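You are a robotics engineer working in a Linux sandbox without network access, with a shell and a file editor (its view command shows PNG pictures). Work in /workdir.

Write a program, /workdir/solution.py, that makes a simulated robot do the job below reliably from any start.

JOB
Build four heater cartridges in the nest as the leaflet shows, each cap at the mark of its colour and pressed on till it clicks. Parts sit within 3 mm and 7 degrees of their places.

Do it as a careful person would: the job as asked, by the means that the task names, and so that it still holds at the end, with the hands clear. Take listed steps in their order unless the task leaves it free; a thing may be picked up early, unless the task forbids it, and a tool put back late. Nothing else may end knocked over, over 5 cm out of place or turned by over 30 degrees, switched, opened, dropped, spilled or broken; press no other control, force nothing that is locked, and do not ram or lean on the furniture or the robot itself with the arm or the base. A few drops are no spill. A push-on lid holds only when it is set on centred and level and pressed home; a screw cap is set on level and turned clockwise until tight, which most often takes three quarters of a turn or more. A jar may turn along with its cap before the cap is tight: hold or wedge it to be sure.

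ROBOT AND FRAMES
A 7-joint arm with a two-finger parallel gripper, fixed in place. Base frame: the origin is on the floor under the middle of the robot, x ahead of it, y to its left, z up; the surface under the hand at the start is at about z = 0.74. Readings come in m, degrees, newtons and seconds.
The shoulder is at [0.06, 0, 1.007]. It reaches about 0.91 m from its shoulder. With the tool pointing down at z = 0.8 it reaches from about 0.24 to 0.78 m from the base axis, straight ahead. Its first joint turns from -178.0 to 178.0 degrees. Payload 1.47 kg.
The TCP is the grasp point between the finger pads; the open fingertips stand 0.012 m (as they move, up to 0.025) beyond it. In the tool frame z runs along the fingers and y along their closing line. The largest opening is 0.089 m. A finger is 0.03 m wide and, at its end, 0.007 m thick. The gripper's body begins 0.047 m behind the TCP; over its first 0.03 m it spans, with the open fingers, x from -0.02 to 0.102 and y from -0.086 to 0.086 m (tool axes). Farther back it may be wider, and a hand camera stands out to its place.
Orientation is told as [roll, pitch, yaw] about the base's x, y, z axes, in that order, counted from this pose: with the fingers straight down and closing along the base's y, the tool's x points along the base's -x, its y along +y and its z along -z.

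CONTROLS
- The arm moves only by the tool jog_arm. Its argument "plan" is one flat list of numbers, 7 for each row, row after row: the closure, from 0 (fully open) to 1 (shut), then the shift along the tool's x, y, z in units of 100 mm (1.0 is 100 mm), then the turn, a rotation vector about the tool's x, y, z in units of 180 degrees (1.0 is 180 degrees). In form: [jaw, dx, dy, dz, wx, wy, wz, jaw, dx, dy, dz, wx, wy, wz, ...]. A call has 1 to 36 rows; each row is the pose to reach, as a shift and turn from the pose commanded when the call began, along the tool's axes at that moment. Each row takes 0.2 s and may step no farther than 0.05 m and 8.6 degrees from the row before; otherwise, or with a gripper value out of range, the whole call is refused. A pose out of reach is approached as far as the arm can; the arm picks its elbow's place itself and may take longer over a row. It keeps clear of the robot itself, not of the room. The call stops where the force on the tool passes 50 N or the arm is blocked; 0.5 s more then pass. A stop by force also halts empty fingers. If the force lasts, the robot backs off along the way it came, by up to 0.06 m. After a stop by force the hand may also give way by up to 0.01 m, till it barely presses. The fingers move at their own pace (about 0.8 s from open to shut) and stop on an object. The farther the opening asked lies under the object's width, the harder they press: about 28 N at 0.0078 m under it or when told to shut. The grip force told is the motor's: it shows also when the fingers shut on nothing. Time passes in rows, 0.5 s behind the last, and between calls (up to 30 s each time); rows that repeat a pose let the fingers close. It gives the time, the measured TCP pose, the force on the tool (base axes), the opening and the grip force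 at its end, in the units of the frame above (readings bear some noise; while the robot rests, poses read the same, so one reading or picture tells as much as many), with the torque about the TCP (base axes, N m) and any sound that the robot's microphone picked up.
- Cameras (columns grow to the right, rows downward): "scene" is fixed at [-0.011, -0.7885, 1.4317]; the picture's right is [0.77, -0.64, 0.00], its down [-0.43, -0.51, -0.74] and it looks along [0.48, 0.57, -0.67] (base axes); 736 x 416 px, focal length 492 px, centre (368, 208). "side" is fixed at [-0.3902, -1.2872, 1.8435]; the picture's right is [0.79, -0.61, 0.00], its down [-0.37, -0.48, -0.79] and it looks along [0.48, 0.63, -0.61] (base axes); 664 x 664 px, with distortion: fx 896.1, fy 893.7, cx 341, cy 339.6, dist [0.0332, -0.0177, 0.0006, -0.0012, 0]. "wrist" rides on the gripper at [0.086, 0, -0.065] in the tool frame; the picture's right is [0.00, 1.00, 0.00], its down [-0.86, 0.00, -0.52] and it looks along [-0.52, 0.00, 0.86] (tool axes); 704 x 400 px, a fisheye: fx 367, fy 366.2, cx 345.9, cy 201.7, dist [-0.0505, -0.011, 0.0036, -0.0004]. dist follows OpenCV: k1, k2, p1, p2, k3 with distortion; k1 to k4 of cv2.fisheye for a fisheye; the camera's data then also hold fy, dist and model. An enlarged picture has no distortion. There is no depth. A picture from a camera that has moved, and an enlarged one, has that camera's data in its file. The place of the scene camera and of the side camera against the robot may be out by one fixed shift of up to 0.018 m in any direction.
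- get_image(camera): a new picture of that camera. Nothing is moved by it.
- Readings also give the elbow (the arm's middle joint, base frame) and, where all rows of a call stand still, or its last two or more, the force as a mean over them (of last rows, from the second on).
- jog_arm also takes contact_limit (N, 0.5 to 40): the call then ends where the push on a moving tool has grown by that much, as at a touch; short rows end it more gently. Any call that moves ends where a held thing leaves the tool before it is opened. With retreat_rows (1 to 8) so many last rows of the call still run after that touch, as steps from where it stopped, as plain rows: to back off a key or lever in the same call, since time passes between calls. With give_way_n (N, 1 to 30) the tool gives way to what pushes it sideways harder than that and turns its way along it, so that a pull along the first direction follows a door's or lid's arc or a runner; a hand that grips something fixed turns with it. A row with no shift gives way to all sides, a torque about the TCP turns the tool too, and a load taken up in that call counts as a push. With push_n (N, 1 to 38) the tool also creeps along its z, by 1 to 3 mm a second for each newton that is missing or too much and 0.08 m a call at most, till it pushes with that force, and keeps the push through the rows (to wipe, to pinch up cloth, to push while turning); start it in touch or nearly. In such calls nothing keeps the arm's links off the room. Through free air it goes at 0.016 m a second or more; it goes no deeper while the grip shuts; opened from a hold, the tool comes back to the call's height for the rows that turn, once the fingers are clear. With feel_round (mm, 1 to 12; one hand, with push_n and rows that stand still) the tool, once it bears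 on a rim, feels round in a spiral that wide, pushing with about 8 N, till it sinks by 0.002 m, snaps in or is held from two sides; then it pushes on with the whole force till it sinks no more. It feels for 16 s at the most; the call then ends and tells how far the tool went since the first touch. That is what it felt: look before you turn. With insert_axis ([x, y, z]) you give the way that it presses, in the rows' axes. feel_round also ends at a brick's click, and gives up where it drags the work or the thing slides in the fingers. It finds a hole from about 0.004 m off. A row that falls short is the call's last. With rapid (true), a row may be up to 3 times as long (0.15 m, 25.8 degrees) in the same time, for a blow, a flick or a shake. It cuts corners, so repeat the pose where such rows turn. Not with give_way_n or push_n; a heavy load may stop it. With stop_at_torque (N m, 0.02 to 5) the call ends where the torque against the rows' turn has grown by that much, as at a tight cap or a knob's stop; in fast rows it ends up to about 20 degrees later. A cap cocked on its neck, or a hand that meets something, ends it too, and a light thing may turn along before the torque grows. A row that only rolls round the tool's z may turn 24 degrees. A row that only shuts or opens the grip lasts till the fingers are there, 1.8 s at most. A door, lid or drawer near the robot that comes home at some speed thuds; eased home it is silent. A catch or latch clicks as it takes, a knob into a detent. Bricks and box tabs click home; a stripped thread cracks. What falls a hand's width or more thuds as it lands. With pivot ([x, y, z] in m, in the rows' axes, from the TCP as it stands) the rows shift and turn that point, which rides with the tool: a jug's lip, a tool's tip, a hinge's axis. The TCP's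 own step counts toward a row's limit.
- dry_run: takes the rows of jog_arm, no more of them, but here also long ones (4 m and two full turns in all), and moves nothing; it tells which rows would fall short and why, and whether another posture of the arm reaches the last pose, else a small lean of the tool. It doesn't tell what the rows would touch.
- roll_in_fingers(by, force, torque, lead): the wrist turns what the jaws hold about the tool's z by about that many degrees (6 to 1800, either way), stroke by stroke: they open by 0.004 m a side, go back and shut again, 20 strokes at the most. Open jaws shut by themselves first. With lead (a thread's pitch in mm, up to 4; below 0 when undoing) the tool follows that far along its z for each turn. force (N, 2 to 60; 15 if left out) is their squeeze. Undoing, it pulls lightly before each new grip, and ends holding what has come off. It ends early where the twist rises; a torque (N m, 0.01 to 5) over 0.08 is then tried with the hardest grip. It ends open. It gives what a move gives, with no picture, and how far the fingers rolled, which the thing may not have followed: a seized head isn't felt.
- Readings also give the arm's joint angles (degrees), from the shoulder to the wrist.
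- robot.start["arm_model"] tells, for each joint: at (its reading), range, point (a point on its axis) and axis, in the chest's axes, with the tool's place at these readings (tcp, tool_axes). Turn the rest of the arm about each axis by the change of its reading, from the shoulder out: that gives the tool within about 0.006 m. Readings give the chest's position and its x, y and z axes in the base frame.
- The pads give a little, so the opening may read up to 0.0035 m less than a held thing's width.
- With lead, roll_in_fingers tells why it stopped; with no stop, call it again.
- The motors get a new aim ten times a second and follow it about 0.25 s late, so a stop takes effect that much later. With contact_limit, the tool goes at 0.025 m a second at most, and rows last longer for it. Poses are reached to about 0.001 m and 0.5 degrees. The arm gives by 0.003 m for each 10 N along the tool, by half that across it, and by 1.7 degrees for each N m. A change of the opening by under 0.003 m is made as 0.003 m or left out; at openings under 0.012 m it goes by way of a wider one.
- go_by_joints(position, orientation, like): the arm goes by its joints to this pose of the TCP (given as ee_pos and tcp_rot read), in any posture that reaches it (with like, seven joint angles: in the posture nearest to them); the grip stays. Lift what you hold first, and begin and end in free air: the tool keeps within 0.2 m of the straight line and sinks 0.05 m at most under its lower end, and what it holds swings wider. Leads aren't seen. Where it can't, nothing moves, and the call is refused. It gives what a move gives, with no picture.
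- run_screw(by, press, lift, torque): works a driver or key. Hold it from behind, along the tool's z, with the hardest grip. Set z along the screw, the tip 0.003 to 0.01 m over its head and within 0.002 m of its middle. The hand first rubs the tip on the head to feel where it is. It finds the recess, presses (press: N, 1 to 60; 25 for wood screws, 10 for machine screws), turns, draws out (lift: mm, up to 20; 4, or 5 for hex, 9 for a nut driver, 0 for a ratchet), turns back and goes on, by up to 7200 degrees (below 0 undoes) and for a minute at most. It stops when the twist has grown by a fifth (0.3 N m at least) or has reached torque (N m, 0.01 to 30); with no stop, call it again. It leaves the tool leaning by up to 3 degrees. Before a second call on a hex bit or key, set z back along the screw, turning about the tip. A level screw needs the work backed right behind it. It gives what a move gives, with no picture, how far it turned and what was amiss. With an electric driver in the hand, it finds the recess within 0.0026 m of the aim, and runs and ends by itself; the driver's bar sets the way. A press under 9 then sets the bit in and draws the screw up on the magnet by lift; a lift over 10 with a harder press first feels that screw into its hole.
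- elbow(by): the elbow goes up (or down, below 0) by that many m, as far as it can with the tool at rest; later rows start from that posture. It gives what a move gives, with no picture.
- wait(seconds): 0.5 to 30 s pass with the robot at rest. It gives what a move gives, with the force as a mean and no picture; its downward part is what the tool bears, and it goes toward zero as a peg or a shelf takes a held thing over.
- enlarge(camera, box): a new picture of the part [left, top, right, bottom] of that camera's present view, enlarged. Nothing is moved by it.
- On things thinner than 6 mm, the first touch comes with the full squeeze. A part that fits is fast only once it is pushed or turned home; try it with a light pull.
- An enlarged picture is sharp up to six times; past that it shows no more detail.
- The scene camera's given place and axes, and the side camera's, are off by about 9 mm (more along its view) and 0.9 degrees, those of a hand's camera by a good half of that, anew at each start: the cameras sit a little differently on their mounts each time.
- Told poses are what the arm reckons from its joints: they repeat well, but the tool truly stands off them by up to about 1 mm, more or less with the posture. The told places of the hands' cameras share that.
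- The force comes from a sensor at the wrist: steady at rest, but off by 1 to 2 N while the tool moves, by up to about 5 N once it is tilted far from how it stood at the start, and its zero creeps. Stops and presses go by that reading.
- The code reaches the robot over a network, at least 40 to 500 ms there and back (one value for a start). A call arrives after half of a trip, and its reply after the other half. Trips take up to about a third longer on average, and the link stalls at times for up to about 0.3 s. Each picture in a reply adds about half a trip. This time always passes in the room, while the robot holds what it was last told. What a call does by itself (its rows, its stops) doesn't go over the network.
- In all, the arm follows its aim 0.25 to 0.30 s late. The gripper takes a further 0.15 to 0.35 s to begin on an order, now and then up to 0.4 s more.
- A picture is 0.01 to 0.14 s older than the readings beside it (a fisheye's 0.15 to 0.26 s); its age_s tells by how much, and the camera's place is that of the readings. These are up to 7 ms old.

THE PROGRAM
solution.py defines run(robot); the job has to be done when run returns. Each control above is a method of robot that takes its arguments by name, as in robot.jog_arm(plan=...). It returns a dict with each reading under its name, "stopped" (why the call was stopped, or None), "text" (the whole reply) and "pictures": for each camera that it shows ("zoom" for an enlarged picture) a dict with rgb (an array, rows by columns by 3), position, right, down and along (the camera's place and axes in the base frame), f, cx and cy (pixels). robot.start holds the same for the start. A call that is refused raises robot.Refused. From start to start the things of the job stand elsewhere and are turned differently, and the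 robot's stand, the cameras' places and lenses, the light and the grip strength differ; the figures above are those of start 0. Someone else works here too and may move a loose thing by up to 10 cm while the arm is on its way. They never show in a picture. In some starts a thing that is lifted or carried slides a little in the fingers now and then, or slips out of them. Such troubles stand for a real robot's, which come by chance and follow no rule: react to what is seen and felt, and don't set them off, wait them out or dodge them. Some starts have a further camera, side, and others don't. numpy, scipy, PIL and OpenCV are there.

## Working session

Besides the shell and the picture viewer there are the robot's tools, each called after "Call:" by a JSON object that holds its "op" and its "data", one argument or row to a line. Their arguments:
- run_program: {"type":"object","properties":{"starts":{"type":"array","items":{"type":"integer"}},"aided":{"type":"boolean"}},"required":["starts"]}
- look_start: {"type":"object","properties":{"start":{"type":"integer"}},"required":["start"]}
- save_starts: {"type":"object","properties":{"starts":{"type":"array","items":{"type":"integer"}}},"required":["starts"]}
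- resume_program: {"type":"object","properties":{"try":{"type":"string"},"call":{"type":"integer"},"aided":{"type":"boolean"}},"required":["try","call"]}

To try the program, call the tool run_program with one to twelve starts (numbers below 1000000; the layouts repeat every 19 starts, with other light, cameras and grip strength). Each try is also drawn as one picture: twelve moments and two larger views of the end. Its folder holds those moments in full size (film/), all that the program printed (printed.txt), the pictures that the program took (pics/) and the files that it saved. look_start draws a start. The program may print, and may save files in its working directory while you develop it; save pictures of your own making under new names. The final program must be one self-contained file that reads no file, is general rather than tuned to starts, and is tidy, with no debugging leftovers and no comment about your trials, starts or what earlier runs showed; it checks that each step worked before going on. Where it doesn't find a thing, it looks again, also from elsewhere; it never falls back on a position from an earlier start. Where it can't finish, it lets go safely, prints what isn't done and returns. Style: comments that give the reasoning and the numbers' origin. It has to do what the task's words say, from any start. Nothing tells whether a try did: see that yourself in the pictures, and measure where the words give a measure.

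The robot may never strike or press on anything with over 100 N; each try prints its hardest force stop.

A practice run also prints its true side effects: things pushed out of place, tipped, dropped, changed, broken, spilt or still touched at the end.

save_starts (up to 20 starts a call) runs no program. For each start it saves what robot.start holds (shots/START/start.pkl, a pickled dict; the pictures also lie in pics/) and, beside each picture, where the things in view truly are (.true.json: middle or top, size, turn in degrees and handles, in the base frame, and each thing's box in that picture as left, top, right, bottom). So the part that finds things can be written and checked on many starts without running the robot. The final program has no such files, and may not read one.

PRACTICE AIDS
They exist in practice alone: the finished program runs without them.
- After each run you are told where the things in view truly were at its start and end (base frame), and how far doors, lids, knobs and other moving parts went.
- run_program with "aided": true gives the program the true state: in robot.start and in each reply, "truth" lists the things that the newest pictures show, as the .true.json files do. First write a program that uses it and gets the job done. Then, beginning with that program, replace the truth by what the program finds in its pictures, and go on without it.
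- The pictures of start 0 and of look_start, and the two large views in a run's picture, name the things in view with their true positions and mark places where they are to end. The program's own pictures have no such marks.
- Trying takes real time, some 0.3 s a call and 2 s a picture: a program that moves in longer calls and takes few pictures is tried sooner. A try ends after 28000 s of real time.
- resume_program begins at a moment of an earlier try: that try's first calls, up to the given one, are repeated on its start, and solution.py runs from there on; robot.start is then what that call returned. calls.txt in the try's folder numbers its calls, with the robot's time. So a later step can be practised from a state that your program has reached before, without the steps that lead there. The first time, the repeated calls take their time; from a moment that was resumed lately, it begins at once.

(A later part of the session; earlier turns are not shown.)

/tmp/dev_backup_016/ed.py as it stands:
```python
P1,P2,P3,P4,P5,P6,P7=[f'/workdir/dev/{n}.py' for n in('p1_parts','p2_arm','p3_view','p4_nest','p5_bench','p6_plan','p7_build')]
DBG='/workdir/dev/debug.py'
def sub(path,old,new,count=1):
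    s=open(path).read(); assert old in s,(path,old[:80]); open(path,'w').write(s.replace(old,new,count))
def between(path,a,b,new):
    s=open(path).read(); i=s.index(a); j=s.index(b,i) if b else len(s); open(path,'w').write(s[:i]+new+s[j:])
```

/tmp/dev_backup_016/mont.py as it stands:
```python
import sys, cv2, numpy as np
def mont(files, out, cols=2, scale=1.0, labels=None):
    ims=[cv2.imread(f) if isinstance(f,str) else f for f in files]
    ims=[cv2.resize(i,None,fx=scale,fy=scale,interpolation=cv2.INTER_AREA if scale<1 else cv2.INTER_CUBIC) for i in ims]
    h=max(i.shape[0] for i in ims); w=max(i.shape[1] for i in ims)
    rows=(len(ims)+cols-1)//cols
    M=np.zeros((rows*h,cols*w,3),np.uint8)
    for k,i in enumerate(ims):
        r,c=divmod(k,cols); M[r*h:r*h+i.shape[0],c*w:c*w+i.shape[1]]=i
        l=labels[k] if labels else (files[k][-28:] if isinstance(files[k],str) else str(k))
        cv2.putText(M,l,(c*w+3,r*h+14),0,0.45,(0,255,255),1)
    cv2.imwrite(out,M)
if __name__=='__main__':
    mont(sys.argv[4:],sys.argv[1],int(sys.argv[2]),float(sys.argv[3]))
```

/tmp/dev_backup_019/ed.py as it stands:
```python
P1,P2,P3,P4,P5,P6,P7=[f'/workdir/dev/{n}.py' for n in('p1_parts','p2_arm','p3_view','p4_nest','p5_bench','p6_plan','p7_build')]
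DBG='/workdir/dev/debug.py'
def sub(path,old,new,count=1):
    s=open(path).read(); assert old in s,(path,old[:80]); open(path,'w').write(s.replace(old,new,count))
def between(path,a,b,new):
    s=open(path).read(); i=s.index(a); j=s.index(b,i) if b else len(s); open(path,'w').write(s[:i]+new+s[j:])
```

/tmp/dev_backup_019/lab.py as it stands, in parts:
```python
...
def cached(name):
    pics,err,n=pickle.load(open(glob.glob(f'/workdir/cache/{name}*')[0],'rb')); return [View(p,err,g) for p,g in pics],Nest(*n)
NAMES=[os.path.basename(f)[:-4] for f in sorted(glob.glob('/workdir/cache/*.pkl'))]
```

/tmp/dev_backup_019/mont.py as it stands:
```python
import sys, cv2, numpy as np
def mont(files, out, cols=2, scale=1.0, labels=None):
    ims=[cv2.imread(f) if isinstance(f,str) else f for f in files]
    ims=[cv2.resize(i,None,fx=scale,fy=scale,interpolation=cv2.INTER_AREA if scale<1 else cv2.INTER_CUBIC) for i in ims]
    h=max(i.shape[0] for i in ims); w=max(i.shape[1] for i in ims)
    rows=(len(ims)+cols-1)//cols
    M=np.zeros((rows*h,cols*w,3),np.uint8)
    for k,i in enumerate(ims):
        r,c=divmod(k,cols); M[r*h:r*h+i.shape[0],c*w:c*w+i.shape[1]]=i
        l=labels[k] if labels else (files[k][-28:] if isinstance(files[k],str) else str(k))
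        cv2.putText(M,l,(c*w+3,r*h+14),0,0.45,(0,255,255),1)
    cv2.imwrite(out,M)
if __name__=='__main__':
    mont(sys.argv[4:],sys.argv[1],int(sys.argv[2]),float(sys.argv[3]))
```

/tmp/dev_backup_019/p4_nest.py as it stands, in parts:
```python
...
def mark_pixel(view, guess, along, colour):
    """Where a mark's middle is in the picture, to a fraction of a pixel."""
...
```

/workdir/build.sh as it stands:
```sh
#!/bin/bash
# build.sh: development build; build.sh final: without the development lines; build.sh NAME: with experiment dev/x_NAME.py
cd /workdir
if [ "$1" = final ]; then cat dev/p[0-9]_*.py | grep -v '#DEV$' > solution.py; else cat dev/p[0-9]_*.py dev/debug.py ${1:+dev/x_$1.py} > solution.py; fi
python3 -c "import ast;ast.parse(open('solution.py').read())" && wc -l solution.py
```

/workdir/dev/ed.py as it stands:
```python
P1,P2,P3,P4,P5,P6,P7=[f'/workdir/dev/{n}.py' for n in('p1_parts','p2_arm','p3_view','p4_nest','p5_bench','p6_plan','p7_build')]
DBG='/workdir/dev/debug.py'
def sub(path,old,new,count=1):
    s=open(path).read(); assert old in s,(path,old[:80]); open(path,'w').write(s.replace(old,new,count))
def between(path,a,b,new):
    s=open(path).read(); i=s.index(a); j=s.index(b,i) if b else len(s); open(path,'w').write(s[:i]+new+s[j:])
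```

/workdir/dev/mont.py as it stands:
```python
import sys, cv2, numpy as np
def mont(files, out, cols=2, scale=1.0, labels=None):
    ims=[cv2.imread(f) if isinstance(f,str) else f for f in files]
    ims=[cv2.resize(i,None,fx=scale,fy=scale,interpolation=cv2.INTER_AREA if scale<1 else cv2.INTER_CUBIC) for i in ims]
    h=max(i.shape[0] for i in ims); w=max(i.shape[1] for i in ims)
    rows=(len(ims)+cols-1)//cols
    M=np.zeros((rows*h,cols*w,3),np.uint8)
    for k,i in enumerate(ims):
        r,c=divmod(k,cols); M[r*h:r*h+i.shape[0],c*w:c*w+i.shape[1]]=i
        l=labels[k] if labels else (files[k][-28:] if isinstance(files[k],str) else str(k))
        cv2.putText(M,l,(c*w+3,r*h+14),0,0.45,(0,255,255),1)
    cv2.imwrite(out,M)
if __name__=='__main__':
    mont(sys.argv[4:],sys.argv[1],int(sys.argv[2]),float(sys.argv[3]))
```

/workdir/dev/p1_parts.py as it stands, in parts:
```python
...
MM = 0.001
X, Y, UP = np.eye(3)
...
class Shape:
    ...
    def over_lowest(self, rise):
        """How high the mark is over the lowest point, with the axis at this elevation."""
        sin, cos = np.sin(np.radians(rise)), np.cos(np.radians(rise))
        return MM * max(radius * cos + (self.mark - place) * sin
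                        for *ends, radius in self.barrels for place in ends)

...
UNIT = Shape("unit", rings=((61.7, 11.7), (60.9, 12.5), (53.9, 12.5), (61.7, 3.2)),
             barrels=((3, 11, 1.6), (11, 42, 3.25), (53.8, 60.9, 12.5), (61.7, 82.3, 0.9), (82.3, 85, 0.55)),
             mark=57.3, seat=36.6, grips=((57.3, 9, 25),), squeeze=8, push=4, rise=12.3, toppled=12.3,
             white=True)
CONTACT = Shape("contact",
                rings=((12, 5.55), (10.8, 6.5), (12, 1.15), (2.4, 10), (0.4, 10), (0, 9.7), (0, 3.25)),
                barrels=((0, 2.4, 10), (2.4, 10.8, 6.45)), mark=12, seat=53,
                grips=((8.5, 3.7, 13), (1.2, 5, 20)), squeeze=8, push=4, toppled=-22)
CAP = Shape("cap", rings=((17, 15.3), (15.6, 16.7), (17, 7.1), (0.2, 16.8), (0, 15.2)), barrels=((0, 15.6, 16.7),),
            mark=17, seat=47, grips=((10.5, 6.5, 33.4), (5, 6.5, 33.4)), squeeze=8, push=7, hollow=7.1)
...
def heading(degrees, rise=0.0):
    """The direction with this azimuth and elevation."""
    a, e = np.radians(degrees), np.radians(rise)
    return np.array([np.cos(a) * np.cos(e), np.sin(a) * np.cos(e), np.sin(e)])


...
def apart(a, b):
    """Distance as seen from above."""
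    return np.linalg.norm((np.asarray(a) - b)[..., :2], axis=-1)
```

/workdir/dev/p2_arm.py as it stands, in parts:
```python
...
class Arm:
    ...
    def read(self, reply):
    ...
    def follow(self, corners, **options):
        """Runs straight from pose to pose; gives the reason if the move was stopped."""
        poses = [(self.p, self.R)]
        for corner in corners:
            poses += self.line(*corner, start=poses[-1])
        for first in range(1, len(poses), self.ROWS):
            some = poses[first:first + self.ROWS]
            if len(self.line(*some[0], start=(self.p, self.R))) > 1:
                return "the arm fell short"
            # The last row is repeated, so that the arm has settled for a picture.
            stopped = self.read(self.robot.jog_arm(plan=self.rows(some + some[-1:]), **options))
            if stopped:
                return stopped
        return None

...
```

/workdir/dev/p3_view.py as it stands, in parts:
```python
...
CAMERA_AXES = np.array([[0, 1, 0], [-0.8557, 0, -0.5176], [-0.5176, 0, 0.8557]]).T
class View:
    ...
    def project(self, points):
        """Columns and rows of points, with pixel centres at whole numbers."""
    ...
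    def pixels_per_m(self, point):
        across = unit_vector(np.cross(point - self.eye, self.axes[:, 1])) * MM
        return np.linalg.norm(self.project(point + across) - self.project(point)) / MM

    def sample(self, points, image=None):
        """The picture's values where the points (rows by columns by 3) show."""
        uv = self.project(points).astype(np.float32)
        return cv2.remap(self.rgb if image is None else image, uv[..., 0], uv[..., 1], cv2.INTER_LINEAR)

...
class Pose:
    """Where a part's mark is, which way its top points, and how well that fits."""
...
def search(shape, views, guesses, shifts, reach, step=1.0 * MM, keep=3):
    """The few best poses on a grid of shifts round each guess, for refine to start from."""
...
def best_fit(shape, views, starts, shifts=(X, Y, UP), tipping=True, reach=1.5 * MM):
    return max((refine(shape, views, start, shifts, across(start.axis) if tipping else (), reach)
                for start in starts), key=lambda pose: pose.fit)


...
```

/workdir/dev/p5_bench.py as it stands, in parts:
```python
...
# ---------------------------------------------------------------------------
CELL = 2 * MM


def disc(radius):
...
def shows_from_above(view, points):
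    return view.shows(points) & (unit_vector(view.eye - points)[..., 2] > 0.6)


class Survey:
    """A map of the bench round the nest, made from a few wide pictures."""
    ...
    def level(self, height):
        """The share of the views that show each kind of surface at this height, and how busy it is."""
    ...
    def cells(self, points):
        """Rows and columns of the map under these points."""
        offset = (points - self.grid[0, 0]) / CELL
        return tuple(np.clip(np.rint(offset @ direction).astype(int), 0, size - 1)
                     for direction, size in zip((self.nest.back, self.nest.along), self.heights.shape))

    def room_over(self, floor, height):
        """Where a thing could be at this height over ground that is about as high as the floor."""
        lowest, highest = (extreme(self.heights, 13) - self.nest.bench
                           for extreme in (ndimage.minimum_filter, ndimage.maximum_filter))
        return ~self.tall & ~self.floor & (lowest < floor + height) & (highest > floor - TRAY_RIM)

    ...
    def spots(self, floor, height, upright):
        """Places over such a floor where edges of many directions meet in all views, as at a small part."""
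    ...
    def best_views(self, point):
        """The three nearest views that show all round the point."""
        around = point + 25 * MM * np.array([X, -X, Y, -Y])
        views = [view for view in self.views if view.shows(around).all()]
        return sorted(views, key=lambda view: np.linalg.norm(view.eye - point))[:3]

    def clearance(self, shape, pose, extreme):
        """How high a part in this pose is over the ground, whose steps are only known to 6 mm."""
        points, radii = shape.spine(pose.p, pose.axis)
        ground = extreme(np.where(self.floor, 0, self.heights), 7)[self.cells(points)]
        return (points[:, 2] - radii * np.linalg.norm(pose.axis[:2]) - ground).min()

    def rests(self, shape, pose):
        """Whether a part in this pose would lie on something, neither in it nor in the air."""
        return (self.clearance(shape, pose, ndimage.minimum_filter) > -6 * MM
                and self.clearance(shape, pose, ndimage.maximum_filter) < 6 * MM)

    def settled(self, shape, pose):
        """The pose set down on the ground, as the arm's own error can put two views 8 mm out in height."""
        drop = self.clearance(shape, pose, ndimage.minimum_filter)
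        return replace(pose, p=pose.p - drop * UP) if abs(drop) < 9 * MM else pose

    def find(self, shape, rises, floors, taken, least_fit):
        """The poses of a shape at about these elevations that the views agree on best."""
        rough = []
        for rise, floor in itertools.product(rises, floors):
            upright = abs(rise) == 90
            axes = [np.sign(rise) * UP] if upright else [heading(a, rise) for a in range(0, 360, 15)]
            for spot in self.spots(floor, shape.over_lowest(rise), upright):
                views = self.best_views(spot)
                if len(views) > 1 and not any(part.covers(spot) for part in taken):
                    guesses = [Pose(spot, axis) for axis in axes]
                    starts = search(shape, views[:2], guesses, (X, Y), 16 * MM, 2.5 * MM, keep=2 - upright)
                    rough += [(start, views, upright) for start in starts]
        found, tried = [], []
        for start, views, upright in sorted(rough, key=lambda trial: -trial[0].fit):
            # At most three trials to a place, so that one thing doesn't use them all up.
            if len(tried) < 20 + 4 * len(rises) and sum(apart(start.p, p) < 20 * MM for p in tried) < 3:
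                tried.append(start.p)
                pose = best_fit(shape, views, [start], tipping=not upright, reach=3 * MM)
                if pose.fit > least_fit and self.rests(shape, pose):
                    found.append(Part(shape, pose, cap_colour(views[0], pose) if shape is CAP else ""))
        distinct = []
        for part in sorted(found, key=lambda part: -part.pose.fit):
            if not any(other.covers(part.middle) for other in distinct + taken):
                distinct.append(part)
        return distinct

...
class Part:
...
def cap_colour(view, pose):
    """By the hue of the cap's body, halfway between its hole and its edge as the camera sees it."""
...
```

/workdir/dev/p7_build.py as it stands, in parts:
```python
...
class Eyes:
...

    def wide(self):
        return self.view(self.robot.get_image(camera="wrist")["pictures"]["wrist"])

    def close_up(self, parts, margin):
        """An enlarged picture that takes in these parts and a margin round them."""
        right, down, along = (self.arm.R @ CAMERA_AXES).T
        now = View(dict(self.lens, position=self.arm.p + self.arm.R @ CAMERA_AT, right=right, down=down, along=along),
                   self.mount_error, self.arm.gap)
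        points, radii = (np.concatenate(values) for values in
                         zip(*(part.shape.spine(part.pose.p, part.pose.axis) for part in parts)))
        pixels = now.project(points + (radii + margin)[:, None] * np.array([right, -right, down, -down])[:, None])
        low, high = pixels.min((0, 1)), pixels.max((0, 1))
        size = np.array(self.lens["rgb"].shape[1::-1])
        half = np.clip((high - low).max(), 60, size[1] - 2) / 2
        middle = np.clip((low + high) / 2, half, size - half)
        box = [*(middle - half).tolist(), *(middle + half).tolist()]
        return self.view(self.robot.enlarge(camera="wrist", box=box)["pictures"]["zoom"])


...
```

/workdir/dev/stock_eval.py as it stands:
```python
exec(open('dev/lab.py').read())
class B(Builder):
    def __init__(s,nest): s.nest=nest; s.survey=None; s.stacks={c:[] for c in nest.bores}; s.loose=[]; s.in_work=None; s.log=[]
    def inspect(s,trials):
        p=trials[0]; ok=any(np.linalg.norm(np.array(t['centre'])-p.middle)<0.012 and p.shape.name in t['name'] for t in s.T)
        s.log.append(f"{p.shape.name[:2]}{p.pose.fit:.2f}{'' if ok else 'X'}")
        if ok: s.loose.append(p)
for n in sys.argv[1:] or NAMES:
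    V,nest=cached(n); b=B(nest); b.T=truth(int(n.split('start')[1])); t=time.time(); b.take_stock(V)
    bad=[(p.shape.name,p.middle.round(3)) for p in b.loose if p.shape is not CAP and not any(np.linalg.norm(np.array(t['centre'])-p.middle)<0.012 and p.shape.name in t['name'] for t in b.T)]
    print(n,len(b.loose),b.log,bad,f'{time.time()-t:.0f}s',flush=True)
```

View /tmp/a.png

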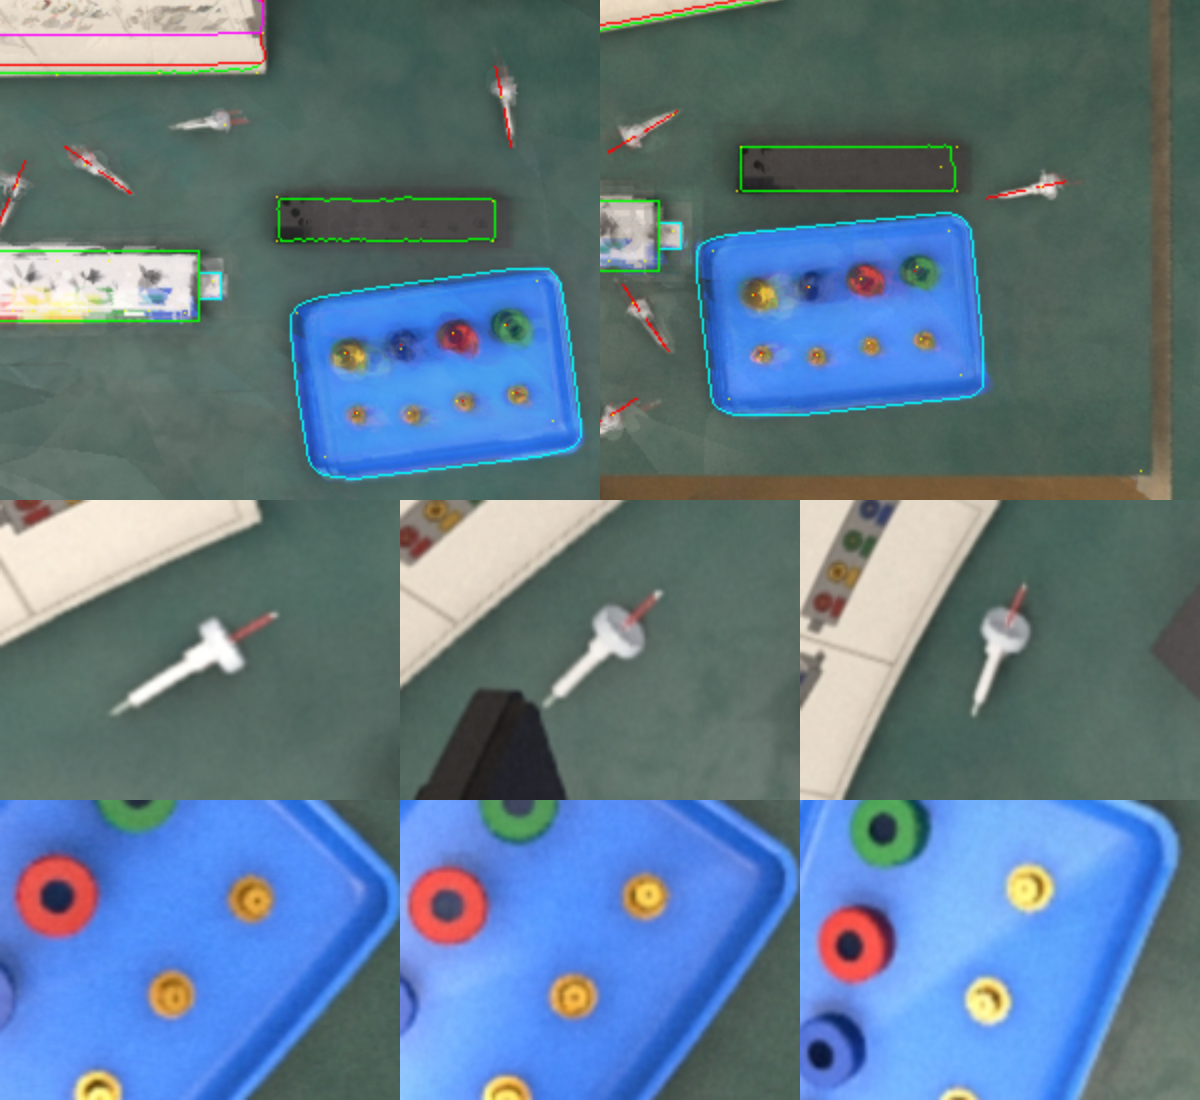

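```bash
cd /workdir && cat > /tmp/t.py <<'E'
exec(open('dev/lab.py').read())
V,nest=cached('015_start11'); S=Survey(V,nest); c=np.array([0.648,-0.273,0.752]); r,k=S.cells(c)
mat,blue,grey,_,busy=S.level(0.002+UNIT.over_lowest(12.3)); sl=np.s_[r-6:r+7:2,k-12:k+13:2]
print(mat[sl].round(2)); print(busy[sl].round(3)); print(S.room_over(.002,.012)[sl].all())
for v,l in zip(V,S.layers): print(shows_from_above(v,c), v.sample(c[None,None],l)[0,0].round(2), v.sample(c[None,None])[0,0],v.project(c).round())
V,nest=cached('015_start15'); S=Survey(V,nest); sh=CONTACT
rough=[]
for rise in (90,-90):
  for spot in S.spots(0.002,sh.over_lowest(rise),True):
    views=S.best_views(spot)
    if len(views)>1:
        st=search(sh,views[:2],[Pose(spot,np.sign(rise)*UP)],(X,Y),16*MM,2.5*MM,keep=1)[0]; rough.append((st,views,rise))
for i,(st,views,rise) in enumerate(sorted(rough,key=lambda t:-t[0].fit)):
    if min(apart(st.p,np.array(t)) for t in ([0.578, 0.014, 0.75], [0.615, -0.026, 0.75], [0.66, -0.056, 0.75], [0.702, -0.09, 0.75]))<0.02:
        p=best_fit(sh,views,[st],tipping=False,reach=3*MM); print(i,rise,st.p,round(st.fit,2),p.p,round(p.fit,2),S.rests(sh,p))
E
python3 /tmp/t.py 2>/dev/null
```

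```text
[[0.53 0.56 0.56 0.58 0.49 0.26 0.28 0.43 0.69 0.83 0.87 1.   1.  ]
 [0.42 0.47 0.36 0.26 0.21 0.01 0.04 0.1  0.35 0.62 0.73 0.94 0.99]
 [0.57 0.5  0.31 0.09 0.   0.   0.   0.   0.08 0.21 0.33 0.55 0.91]
 [0.75 0.68 0.59 0.31 0.03 0.   0.08 0.11 0.17 0.13 0.1  0.19 0.63]
 [0.92 0.92 0.92 0.7  0.26 0.03 0.21 0.41 0.63 0.62 0.57 0.56 0.7 ]
 [1.   1.   1.   0.95 0.68 0.41 0.57 0.8  0.96 0.99 0.99 0.98 1.  ]
 [1.   1.   1.   1.   0.95 0.88 0.94 1.   1.   1.   1.   1.   1.  ]]
[[0.021 0.03  0.044 0.062 0.08  0.096 0.106 0.105 0.095 0.082 0.067 0.052 0.038]
 [0.026 0.037 0.054 0.076 0.098 0.115 0.121 0.118 0.109 0.097 0.08  0.061 0.045]
 [0.029 0.042 0.061 0.085 0.109 0.124 0.127 0.124 0.117 0.106 0.088 0.067 0.049]
 [0.03  0.044 0.064 0.087 0.11  0.124 0.126 0.123 0.117 0.107 0.088 0.066 0.048]
 [0.03  0.044 0.061 0.082 0.102 0.115 0.118 0.115 0.109 0.097 0.079 0.059 0.043]
 [0.028 0.04  0.055 0.072 0.088 0.1   0.104 0.101 0.094 0.081 0.065 0.049 0.035]
 [0.024 0.034 0.046 0.059 0.072 0.082 0.086 0.082 0.073 0.062 0.049 0.038 0.027]]
True
True [0.   0.   0.   1.   0.16] [168 168 166] [577. 159.]
False [0.   0.   0.   1.   0.13] [170 168 167] [657. 272.]
False [0.   0.   0.   1.   0.11] [238 237 236] [685. 220.]
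False [0.   0.   0.   1.   0.11] [168 165 164] [643.   6.]
False [0. 0. 0. 0. 0.] [0 0 0] [ 285. -136.]
True [0.   0.69 0.   0.31 0.13] [215 215 217] [110.  52.]
True [0.   0.   0.   0.   0.11] [152 151 155] [ 63. 265.]
True [0.   0.   0.   0.   0.15] [155 147 151] [138. 177.]
False [0.   0.   0.   0.   0.15] [125 122 125] [123. 326.]
True [0.   0.91 0.   0.   0.12] [161 162 164] [235. 235.]
True [0.   0.   0.   0.33 0.11] [139 141 138] [347.  68.]
0 90 [ 0.6602 -0.0591  0.7537] 0.59 [ 0.6602 -0.0579  0.7618] 0.6 False
1 90 [ 0.6149 -0.0284  0.7537] 0.58 [ 0.6153 -0.0276  0.7598] 0.61 True
2 90 [0.5802 0.0111 0.7537] 0.52 [0.5784 0.0125 0.7585] 0.6 True
3 90 [ 0.7024 -0.093   0.7537] 0.47 [ 0.7022 -0.0913  0.7635] 0.64 False
```

```bash
cd /workdir && python3 - <<'E'
exec(open('/workdir/dev/ed.py').read())
between(P5,'''    def rests(self''','''    def find(self''','''    def rests(self, shape, pose):
        """Whether a part in this pose would lie on something, neither in it nor in the air."""
        return (self.clearance(shape, pose, ndimage.minimum_filter) > -HEIGHT_DOUBT
                and self.clearance(shape, pose, ndimage.maximum_filter) < HEIGHT_DOUBT)

    def settled(self, shape, pose):
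        """The pose set down on the ground, if it is about there."""
        drop = self.clearance(shape, pose, ndimage.minimum_filter)
        return replace(pose, p=pose.p - drop * UP) if abs(drop) < HEIGHT_DOUBT else pose

''')
sub(P5,"CELL = 2 * MM\n","CELL = 2 * MM\nHEIGHT_DOUBT = 12 * MM      # 2 mm of error in each of two views whose sights meet at 20 degrees\n")
sub(P5,'''found.append(Part(shape, pose, cap_colour(views[0], pose) if shape is CAP else ""))''','''colour = cap_colour(views[0], pose) if shape is CAP else ""
                    found.append(Part(shape, self.settled(shape, pose), colour))''')
E
cat > /tmp/t.py <<'E'
exec(open('dev/lab.py').read())
V,nest=cached('015_start11'); S=Survey(V,nest); sh=UNIT; rough=[]
for spot in S.spots(0.002,sh.over_lowest(12.3),False):
    views=S.best_views(spot)
    if len(views)>1:
        rough+=[(st,views,spot) for st in search(sh,views[:2],[Pose(spot,heading(a,12.3)) for a in range(0,360,15)],(X,Y),16*MM,2.5*MM,keep=2)]
for i,(st,views,spot) in enumerate(sorted(rough,key=lambda t:-t[0].fit)):
    if min(apart(spot,np.array(t)) for t in ([0.648,-0.273,0.752],[0.588,-0.065,0]))<0.04:
        p=best_fit(sh,views,[st],reach=3*MM); print(i,spot,st.p,st.axis,round(st.fit,2),p.p,p.axis,round(p.fit,2),S.rests(sh,p),[V.index(v) for v in views])
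E
python3 /tmp/t.py 2>/dev/null; python3 dev/stock_eval.py 015_start11 015_start15
```

```text
10 [ 0.6468 -0.2732  0.7543] [ 0.6468 -0.2707  0.7543] [-0.    -0.977  0.213] 0.36 [ 0.6461 -0.2752  0.76  ] [ 0.0883 -0.9792  0.1828] 0.43 True [10, 9, 7]
18 [ 0.5866 -0.0653  0.7543] [ 0.5891 -0.0653  0.7543] [ 0.9438 -0.2529  0.213 ] 0.33 [ 0.5857 -0.063   0.7544] [ 0.9034 -0.3753  0.2073] 0.37 True [0, 10, 1]
24 [ 0.5866 -0.0653  0.7543] [ 0.5866 -0.0628  0.7543] [ 0.8461 -0.4885  0.213 ] 0.32 [ 0.5855 -0.063   0.7538] [ 0.9037 -0.3809  0.1956] 0.38 True [0, 10, 1]
31 [ 0.6468 -0.2732  0.7543] [ 0.6443 -0.2682  0.7543] [ 0.2529 -0.9438  0.213 ] 0.3 [ 0.649  -0.2699  0.7478] [ 0.0787 -0.9873  0.1381] 0.41 True [10, 9, 7]
015_start11 20 ['un0.64', 'un0.50', 'un0.43', 'un0.37'] [] 16s
015_start15 20 ['un0.58', 'un0.56', 'un0.55', 'un0.49'] [] 17s
```

```bash
cd /workdir && cat > /tmp/t.py <<'E'
exec(open('dev/lab.py').read())
for n in NAMES:
    V,nest=cached(n); out=[]
    for v in V:
        e=[]
        for c,m in nest.marks.items():
            px=mark_pixel(v,m,nest.along,c)
            if px is not None: e.append((px-v.project(m))/v.pixels_per_m(m)*1e3)
        out.append(f"{np.linalg.norm(np.mean(e,0)):.1f}" if e else ' - ')
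    print(n,' '.join(out),'age',np.round(np.mean([v.picture.get('age_s',0) for v in V]),2))
E
python3 /tmp/t.py 2>/dev/null; sed -n 28,40p runs/015_start11/calls.txt;  sed -n 28,36p runs/015_start15/calls.txt
```

```text
012_start0 0.4  -  0.4 0.5 0.2 0.2  -   -   -   -  0.2 age 0.18
012_start2 0.6  -  0.2 0.4 0.2 1.2  -   -   -  1.0 0.6 age 0.19
014_start1 0.2  -  0.4 0.3 0.3 0.8 0.5  -   -  0.4 1.5 age 0.21
014_start4 0.1 0.6 0.7 0.2  -  0.5 0.1 0.5  -   -  0.3 age 0.25
014_start5 0.1  -  0.6 0.4 0.8 0.3  -   -   -   -  1.0 age 0.22
014_start6 0.3 0.5 0.1 0.4 0.3 0.2 0.7  -   -  0.2 0.4 age 0.21
014_start7 0.3  -  0.6 0.1 0.4 0.2  -   -   -   -  0.9 age 0.22
015_start11 1.4  -  0.7 0.6 2.5 0.2  -   -   -   -  3.5 age 0.24
015_start15 1.0 2.1 0.4 1.5 1.5 0.8  -   -   -  0.8 0.2 age 0.19
015_start17 0.4 0.2 0.1 0.1 0.2 0.4  -   -   -  0.1 0.5 age 0.22
015_start18 0.1 0.0 0.3 0.3 0.2 0.4 0.4 0.6  -  0.6 0.3 age 0.21
015_start3 0.3  -  0.3 0.3 0.5 0.4  -   -   -  0.1 0.3 age 0.17
015_start8 0.0 0.3 0.2 0.3 0.3 0.4  -   -   -  0.4 0.3 age 0.17
016_start12 1.0 0.2 0.6 0.3 0.8 0.5  -   -   -  0.5 0.4 age 0.22
016_start13 1.5 0.3 0.7 0.8 0.3 0.2  -   -   -   -  0.1 age 0.22
016_start16 0.1 0.7 0.2 0.6 0.4 0.8 0.2  -   -  0.6 0.3 age 0.2
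016_start9 0.7 1.0 0.8 0.4 0.2 0.1 0.1 0.3  -  0.5 0.3 age 0.24
018_start9 0.4 1.6 0.4 0.3 0.3 0.3 0.3  -   -  0.4 0.4 age 0.23
019_start10 0.1 44.3 7.5 0.7 0.6 0.4  -   -   -  1.0 0.3 age 0.22
019_start12 0.5 1.1 0.1 0.7 0.1 0.7  -   -   -  0.9 0.4 age 0.22
019_start13 1.3 0.2 0.3 0.6 0.4 0.5  -   -   -   -  0.5 age 0.22
019_start14 0.9  -  1.0 0.8 0.2 0.3 0.2 0.3  -  0.3 1.4 age 0.21
019_start9 0.2 1.6 0.6 2.5 1.6 0.5 0.4 0.8  -  0.5 0.2 age 0.23
28 31.6 s get_image
29 33.2 s go_by_joints
30 33.3 s get_image
31 35.3 s go_by_joints
32 35.4 s get_image
33 37.2 s go_by_joints
34 37.3 s get_image
35 38.5 s go_by_joints
36 38.6 s get_image
37 40.2 s go_by_joints
38 40.3 s get_image
39 42.4 s go_by_joints
40 42.5 s get_image
28 31.2 s get_image
29 32.7 s go_by_joints
30 32.8 s get_image
31 34.2 s go_by_joints
32 34.3 s get_image
33 36.7 s go_by_joints
34 36.8 s get_image
35 38.2 s go_by_joints
36 38.2 s get_image
```

```bash
cd /workdir && python3 - <<'E'
exec(open('/workdir/dev/ed.py').read())
sub(P7,'''    def wide(self):
        return''','''    def keep_still(self):
        """The arm follows 0.3 s late, and a picture is up to 0.26 s older than the place told with it."""
        self.arm.read(self.robot.wait(seconds=0.5))

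    def wide(self):
        self.keep_still()
        return''')
sub(P7,'''        right, down, along = (self.arm.R @ CAMERA_AXES).T
''','''        self.keep_still()
        right, down, along = (self.arm.R @ CAMERA_AXES).T
''')
sub(P2,"so that the arm has settled for a picture.","so that the arm has got there when it is read.")
E
./build.sh
```

```text
1858 solution.py
```

Call:
{"op": "run_program", "data": {
  "starts": [47,48,50,51,52,54]
}}

```text
start 47: the program ran to its end; ended at 1124 s after 883 calls; force stops 0; side effects: none; picture: runs/020_start47/film.png
truly, at the start (base frame, m): large shell middle [0.255, 0.524, 0.775], turned -40.0 degrees; large wick middle [0.206, 0.465, 0.766], turned -40.0 degrees; large unit middle [0.616, 0.391, 0.75], turned -126.0 degrees; brass contact middle [0.608, 0.018, 0.75], turned -42.0 degrees; large shell middle [0.299, 0.491, 0.775], turned -40.0 degrees; large wick middle [0.245, 0.427, 0.766], turned -40.0 degrees; large unit middle [0.854, 0.193, 0.75], turned 53.0 degrees; brass contact middle [0.644, -0.024, 0.75], turned -42.0 degrees; large shell middle [0.336, 0.451, 0.775], turned -40.0 degrees; large wick middle [0.285, 0.391, 0.766], turned -40.0 degrees; large unit middle [0.54, 0.113, 0.75], turned -83.0 degrees; brass contact middle [0.687, -0.056, 0.75], turned -42.0 degrees; large shell middle [0.381, 0.421, 0.775], turned -40.0 degrees; large wick middle [0.331, 0.361, 0.766], turned -40.0 degrees; large unit middle [0.681, 0.293, 0.75], turned 18.0 degrees; brass contact middle [0.728, -0.092, 0.75], turned -42.0 degrees
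truly, at the end (base frame, m): large shell middle [0.526, 0.313, 0.777], turned -80.0 degrees; large wick middle [0.608, 0.231, 0.77], turned -83.0 degrees; large unit middle [0.526, 0.313, 0.792], turned 0.0 degrees; brass contact middle [0.608, 0.231, 0.817], turned -20.0 degrees; large shell middle [0.485, 0.354, 0.777], turned -61.0 degrees; large wick middle [0.526, 0.313, 0.77], turned -70.0 degrees; large unit middle [0.568, 0.272, 0.792], turned 85.0 degrees; brass contact middle [0.526, 0.313, 0.817], turned -12.0 degrees; large shell middle [0.567, 0.272, 0.777], turned -73.0 degrees; large wick middle [0.485, 0.354, 0.77], turned -63.0 degrees; large unit middle [0.485, 0.354, 0.792], turned -103.0 degrees; brass contact middle [0.485, 0.354, 0.817], turned -1.0 degrees; large shell middle [0.608, 0.231, 0.777], turned -70.0 degrees; large wick middle [0.568, 0.272, 0.77], turned -61.0 degrees; large unit middle [0.608, 0.231, 0.792], turned -137.0 degrees; brass contact middle [0.568, 0.272, 0.817], turned -5.0 degrees
5 blue wick: the wick is not in the fingers; looking again
All four cartridges are built. [1110s cpu 123s 431 MB]

start 48: the program ran to its end; ended at 1409 s after 905 calls; force stops 0; side effects: none; picture: runs/020_start48/film.png
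truly, at the start (base frame, m): large shell middle [0.164, 0.498, 0.775], turned -33.0 degrees; large wick middle [0.122, 0.434, 0.766], turned -33.0 degrees; large unit middle [0.787, -0.101, 0.75], turned 95.0 degrees; brass contact middle [0.512, 0.097, 0.75], turned -60.0 degrees; large shell middle [0.211, 0.472, 0.775], turned -33.0 degrees; large wick middle [0.165, 0.401, 0.766], turned -33.0 degrees; large unit middle [0.546, 0.273, 0.771], turned -126.0 degrees; brass contact middle [0.533, 0.046, 0.75], turned -60.0 degrees; large shell middle [0.252, 0.436, 0.775], turned -33.0 degrees; large wick middle [0.21, 0.37, 0.766], turned -33.0 degrees; large unit middle [0.535, 0.376, 0.75], turned 93.0 degrees; brass contact middle [0.564, 0.002, 0.75], turned -60.0 degrees; large shell middle [0.301, 0.412, 0.775], turned -33.0 degrees; large wick middle [0.259, 0.347, 0.766], turned -33.0 degrees; large unit middle [0.843, -0.004, 0.75], turned -1.0 degrees; brass contact middle [0.591, -0.045, 0.75], turned -60.0 degrees
truly, at the end (base frame, m): large shell middle [0.414, 0.354, 0.777], turned -62.0 degrees; large wick middle [0.414, 0.354, 0.77], turned -60.0 degrees; large unit middle [0.496, 0.271, 0.792], turned 138.0 degrees; brass contact middle [0.461, 0.142, 0.748], turned -11.0 degrees; large shell middle [0.497, 0.272, 0.777], turned -86.0 degrees; large wick middle [0.455, 0.314, 0.77], turned -69.0 degrees; large unit middle [0.538, 0.231, 0.792], turned -63.0 degrees; brass contact middle [0.538, 0.231, 0.817], turned -40.0 degrees; large shell middle [0.538, 0.231, 0.777], turned -42.0 degrees; large wick middle [0.497, 0.271, 0.77], turned -80.0 degrees; large unit middle [0.414, 0.354, 0.792], turned 44.0 degrees; brass contact middle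 [0.496, 0.271, 0.817], turned -36.0 degrees; large shell middle [0.455, 0.313, 0.777], turned -55.0 degrees; large wick middle [0.538, 0.231, 0.77], turned -67.0 degrees; large unit middle [0.455, 0.313, 0.792], turned -6.0 degrees; brass contact middle [0.455, 0.313, 0.817], turned -28.0 degrees
5 red contact: given up, as there is no room or reach to take the contact
Not done: the red cartridge lacks its contact, cap. [1264s cpu 173s 491 MB]

start 50: the program ran to its end; ended at 934 s after 613 calls; force stops 0; side effects: none; picture: runs/020_start50/film.png
truly, at the start (base frame, m): large shell middle [0.228, 0.552, 0.775], turned -42.0 degrees; large wick middle [0.177, 0.495, 0.766], turned -42.0 degrees; large unit middle [0.415, 0.194, 0.75], turned 87.0 degrees; brass contact middle [0.612, -0.036, 0.75], turned -40.0 degrees; large shell middle [0.27, 0.518, 0.775], turned -42.0 degrees; large wick middle [0.214, 0.456, 0.766], turned -42.0 degrees; large unit middle [0.637, 0.197, 0.75], turned 38.0 degrees; brass contact middle [0.649, -0.076, 0.75], turned -40.0 degrees; large shell middle [0.306, 0.477, 0.775], turned -42.0 degrees; large wick middle [0.253, 0.419, 0.766], turned -42.0 degrees; large unit middle [0.438, 0.089, 0.75], turned -57.0 degrees; brass contact middle [0.694, -0.107, 0.75], turned -40.0 degrees; large shell middle [0.35, 0.446, 0.775], turned -42.0 degrees; large wick middle [0.298, 0.387, 0.766], turned -42.0 degrees; large unit middle [0.568, 0.336, 0.75], turned -159.0 degrees; brass contact middle [0.736, -0.141, 0.75], turned -40.0 degrees
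truly, at the end (base frame, m): large shell middle [0.45, 0.319, 0.777], turned -73.0 degrees; large wick middle [0.449, 0.319, 0.77], turned -83.0 degrees; large unit middle [0.573, 0.196, 0.792], turned -161.0 degrees; brass contact middle [0.532, 0.236, 0.817], turned -9.0 degrees; large shell middle [0.491, 0.278, 0.777], turned -81.0 degrees; large wick middle [0.573, 0.195, 0.77], turned -85.0 degrees; large unit middle [0.491, 0.278, 0.792], turned 150.0 degrees; brass contact middle [0.573, 0.196, 0.817], turned -11.0 degrees; large shell middle [0.532, 0.237, 0.777], turned -83.0 degrees; large wick middle [0.491, 0.277, 0.77], turned -72.0 degrees; large unit middle [0.45, 0.319, 0.792], turned 152.0 degrees; brass contact middle [0.45, 0.319, 0.817], turned 9.0 degrees; large shell middle [0.573, 0.196, 0.777], turned -82.0 degrees; large wick middle [0.532, 0.237, 0.77], turned -79.0 degrees; large unit middle [0.532, 0.236, 0.792], turned 110.0 degrees; brass contact middle [0.491, 0.278, 0.817], turned 0.0 degrees
1 All four cartridges are built. [898s cpu 61s 386 MB]

start 51: the program ran to its end; ended at 967 s after 720 calls; force stops 0; side effects: none; picture: runs/020_start51/film.png
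truly, at the start (base frame, m): large shell middle [0.433, 0.169, 0.775], turned -84.0 degrees; large wick middle [0.357, 0.161, 0.766], turned -84.0 degrees; large unit middle [0.586, -0.038, 0.75], turned -104.0 degrees; brass contact middle [0.321, -0.379, 0.75], turned -87.0 degrees; large shell middle [0.442, 0.116, 0.775], turned -84.0 degrees; large wick middle [0.358, 0.107, 0.766], turned -84.0 degrees; large unit middle [0.495, -0.449, 0.75], turned 31.0 degrees; brass contact middle [0.316, -0.434, 0.75], turned -87.0 degrees; large shell middle [0.44, 0.061, 0.775], turned -84.0 degrees; large wick middle [0.362, 0.053, 0.766], turned -84.0 degrees; large unit middle [0.551, -0.284, 0.75], turned -46.0 degrees; brass contact middle [0.324, -0.487, 0.75], turned -87.0 degrees; large shell middle [0.452, 0.008, 0.775], turned -84.0 degrees; large wick middle [0.375, 0.0, 0.766], turned -84.0 degrees; large unit middle [0.655, -0.506, 0.75], turned 85.0 degrees; brass contact middle [0.328, -0.541, 0.75], turned -87.0 degrees
truly, at the end (base frame, m): large shell middle [0.493, -0.151, 0.777], turned -125.0 degrees; large wick middle [0.494, -0.209, 0.77], turned -136.0 degrees; large unit middle [0.494, -0.151, 0.792], turned 26.0 degrees; brass contact middle [0.493, -0.267, 0.817], turned -57.0 degrees; large shell middle [0.493, -0.209, 0.777], turned -132.0 degrees; large wick middle [0.493, -0.267, 0.77], turned -136.0 degrees; large unit middle [0.493, -0.267, 0.792], turned 159.0 degrees; brass contact middle [0.494, -0.209, 0.817], turned -57.0 degrees; large shell middle [0.493, -0.267, 0.777], turned -124.0 degrees; large wick middle [0.494, -0.151, 0.77], turned -115.0 degrees; large unit middle [0.493, -0.209, 0.792], turned 102.0 degrees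; brass contact middle [0.493, -0.151, 0.817], turned -48.0 degrees; large shell middle [0.493, -0.093, 0.777], turned -92.0 degrees; large wick middle [0.493, -0.093, 0.77], turned -95.0 degrees; large unit middle [0.493, -0.093, 0.792], turned -175.0 degrees; brass contact middle [0.493, -0.093, 0.817], turned -37.0 degrees
2 red unit: the unit is not in the fingers; looking again
All four cartridges are built. [907s cpu 75s 415 MB]

start 52: the program ran to its end; ended at 1237 s after 796 calls; force stops 0; side effects: none; picture: runs/020_start52/film.png
truly, at the start (base frame, m): large shell middle [0.176, 0.576, 0.775], turned -51.0 degrees; large wick middle [0.116, 0.527, 0.766], turned -51.0 degrees; large unit middle [0.366, 0.171, 0.75], turned -1.0 degrees; brass contact middle [0.491, 0.072, 0.75], turned -49.0 degrees; large shell middle [0.212, 0.535, 0.775], turned -51.0 degrees; large wick middle [0.147, 0.483, 0.766], turned -51.0 degrees; large unit middle [0.412, 0.051, 0.755], turned -50.0 degrees; brass contact middle [0.522, 0.027, 0.75], turned -49.0 degrees; large shell middle [0.241, 0.489, 0.775], turned -51.0 degrees; large wick middle [0.18, 0.44, 0.766], turned -51.0 degrees; large unit middle [0.772, 0.166, 0.75], turned 140.0 degrees; brass contact middle [0.561, -0.01, 0.75], turned -49.0 degrees; large shell middle [0.28, 0.451, 0.775], turned -51.0 degrees; large wick middle [0.219, 0.402, 0.766], turned -51.0 degrees; large unit middle [0.745, 0.286, 0.75], turned -157.0 degrees; brass contact middle [0.597, -0.05, 0.75], turned -49.0 degrees
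truly, at the end (base frame, m): large shell middle [0.461, 0.307, 0.777], turned -85.0 degrees; large wick middle [0.379, 0.39, 0.77], turned -87.0 degrees; large unit middle [0.42, 0.348, 0.792], turned -100.0 degrees; brass contact middle [0.502, 0.266, 0.817], turned -29.0 degrees; large shell middle [0.379, 0.389, 0.777], turned -73.0 degrees; large wick middle [0.42, 0.348, 0.77], turned -49.0 degrees; large unit middle [0.502, 0.266, 0.792], turned 148.0 degrees; brass contact middle [0.379, 0.389, 0.817], turned 2.0 degrees; large shell middle [0.42, 0.348, 0.777], turned -82.0 degrees; large wick middle [0.461, 0.307, 0.77], turned -80.0 degrees; large unit middle [0.379, 0.39, 0.792], turned 122.0 degrees; brass contact middle [0.461, 0.307, 0.817], turned -8.0 degrees; large shell middle [0.502, 0.266, 0.777], turned -81.0 degrees; large wick middle [0.502, 0.266, 0.77], turned -85.0 degrees; large unit middle [0.461, 0.307, 0.792], turned 119.0 degrees; brass contact middle [0.42, 0.348, 0.817], turned 7.0 degrees
3 yellow contact: the contact is not in the fingers; looking again
All four cartridges are built. [1159s cpu 92s 461 MB]

start 54: the program ran to its end; ended at 992 s after 710 calls; force stops 0; side effects: none; picture: runs/020_start54/film.png
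truly, at the start (base frame, m): large shell middle [0.205, 0.595, 0.775], turned -16.0 degrees; large wick middle [0.184, 0.521, 0.766], turned -16.0 degrees; large unit middle [0.555, 0.365, 0.75], turned -158.0 degrees; brass contact middle [0.595, 0.063, 0.75], turned -41.0 degrees; large shell middle [0.258, 0.583, 0.775], turned -16.0 degrees; large wick middle [0.235, 0.503, 0.766], turned -16.0 degrees; large unit middle [0.51, 0.165, 0.75], turned 122.0 degrees; brass contact middle [0.631, 0.023, 0.75], turned -41.0 degrees; large shell middle [0.308, 0.562, 0.775], turned -16.0 degrees; large wick middle [0.287, 0.486, 0.766], turned -16.0 degrees; large unit middle [0.824, 0.273, 0.75], turned -86.0 degrees; brass contact middle [0.675, -0.009, 0.75], turned -41.0 degrees; large shell middle [0.362, 0.553, 0.775], turned -16.0 degrees; large wick middle [0.34, 0.478, 0.766], turned -16.0 degrees; large unit middle [0.67, 0.298, 0.75], turned -159.0 degrees; brass contact middle [0.717, -0.043, 0.75], turned -41.0 degrees
truly, at the end (base frame, m): large shell middle [0.45, 0.389, 0.777], turned -58.0 degrees; large wick middle [0.45, 0.389, 0.77], turned -62.0 degrees; large unit middle [0.491, 0.348, 0.792], turned 114.0 degrees; brass contact middle [0.532, 0.307, 0.817], turned -20.0 degrees; large shell middle [0.491, 0.348, 0.777], turned -21.0 degrees; large wick middle [0.491, 0.348, 0.77], turned -24.0 degrees; large unit middle [0.45, 0.389, 0.792], turned 40.0 degrees; brass contact middle [0.573, 0.266, 0.817], turned -10.0 degrees; large shell middle [0.532, 0.307, 0.777], turned -55.0 degrees; large wick middle [0.532, 0.307, 0.77], turned -54.0 degrees; large unit middle [0.532, 0.307, 0.792], turned 12.0 degrees; brass contact middle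 [0.45, 0.389, 0.817], turned -1.0 degrees; large shell middle [0.573, 0.266, 0.777], turned -45.0 degrees; large wick middle [0.573, 0.266, 0.77], turned -34.0 degrees; large unit middle [0.573, 0.266, 0.792], turned -154.0 degrees; brass contact middle [0.491, 0.348, 0.817], turned 0.0 degrees
2 red cap: the cap is not in the fingers; looking again
All four cartridges are built. [971s cpu 69s 427 MB]
```

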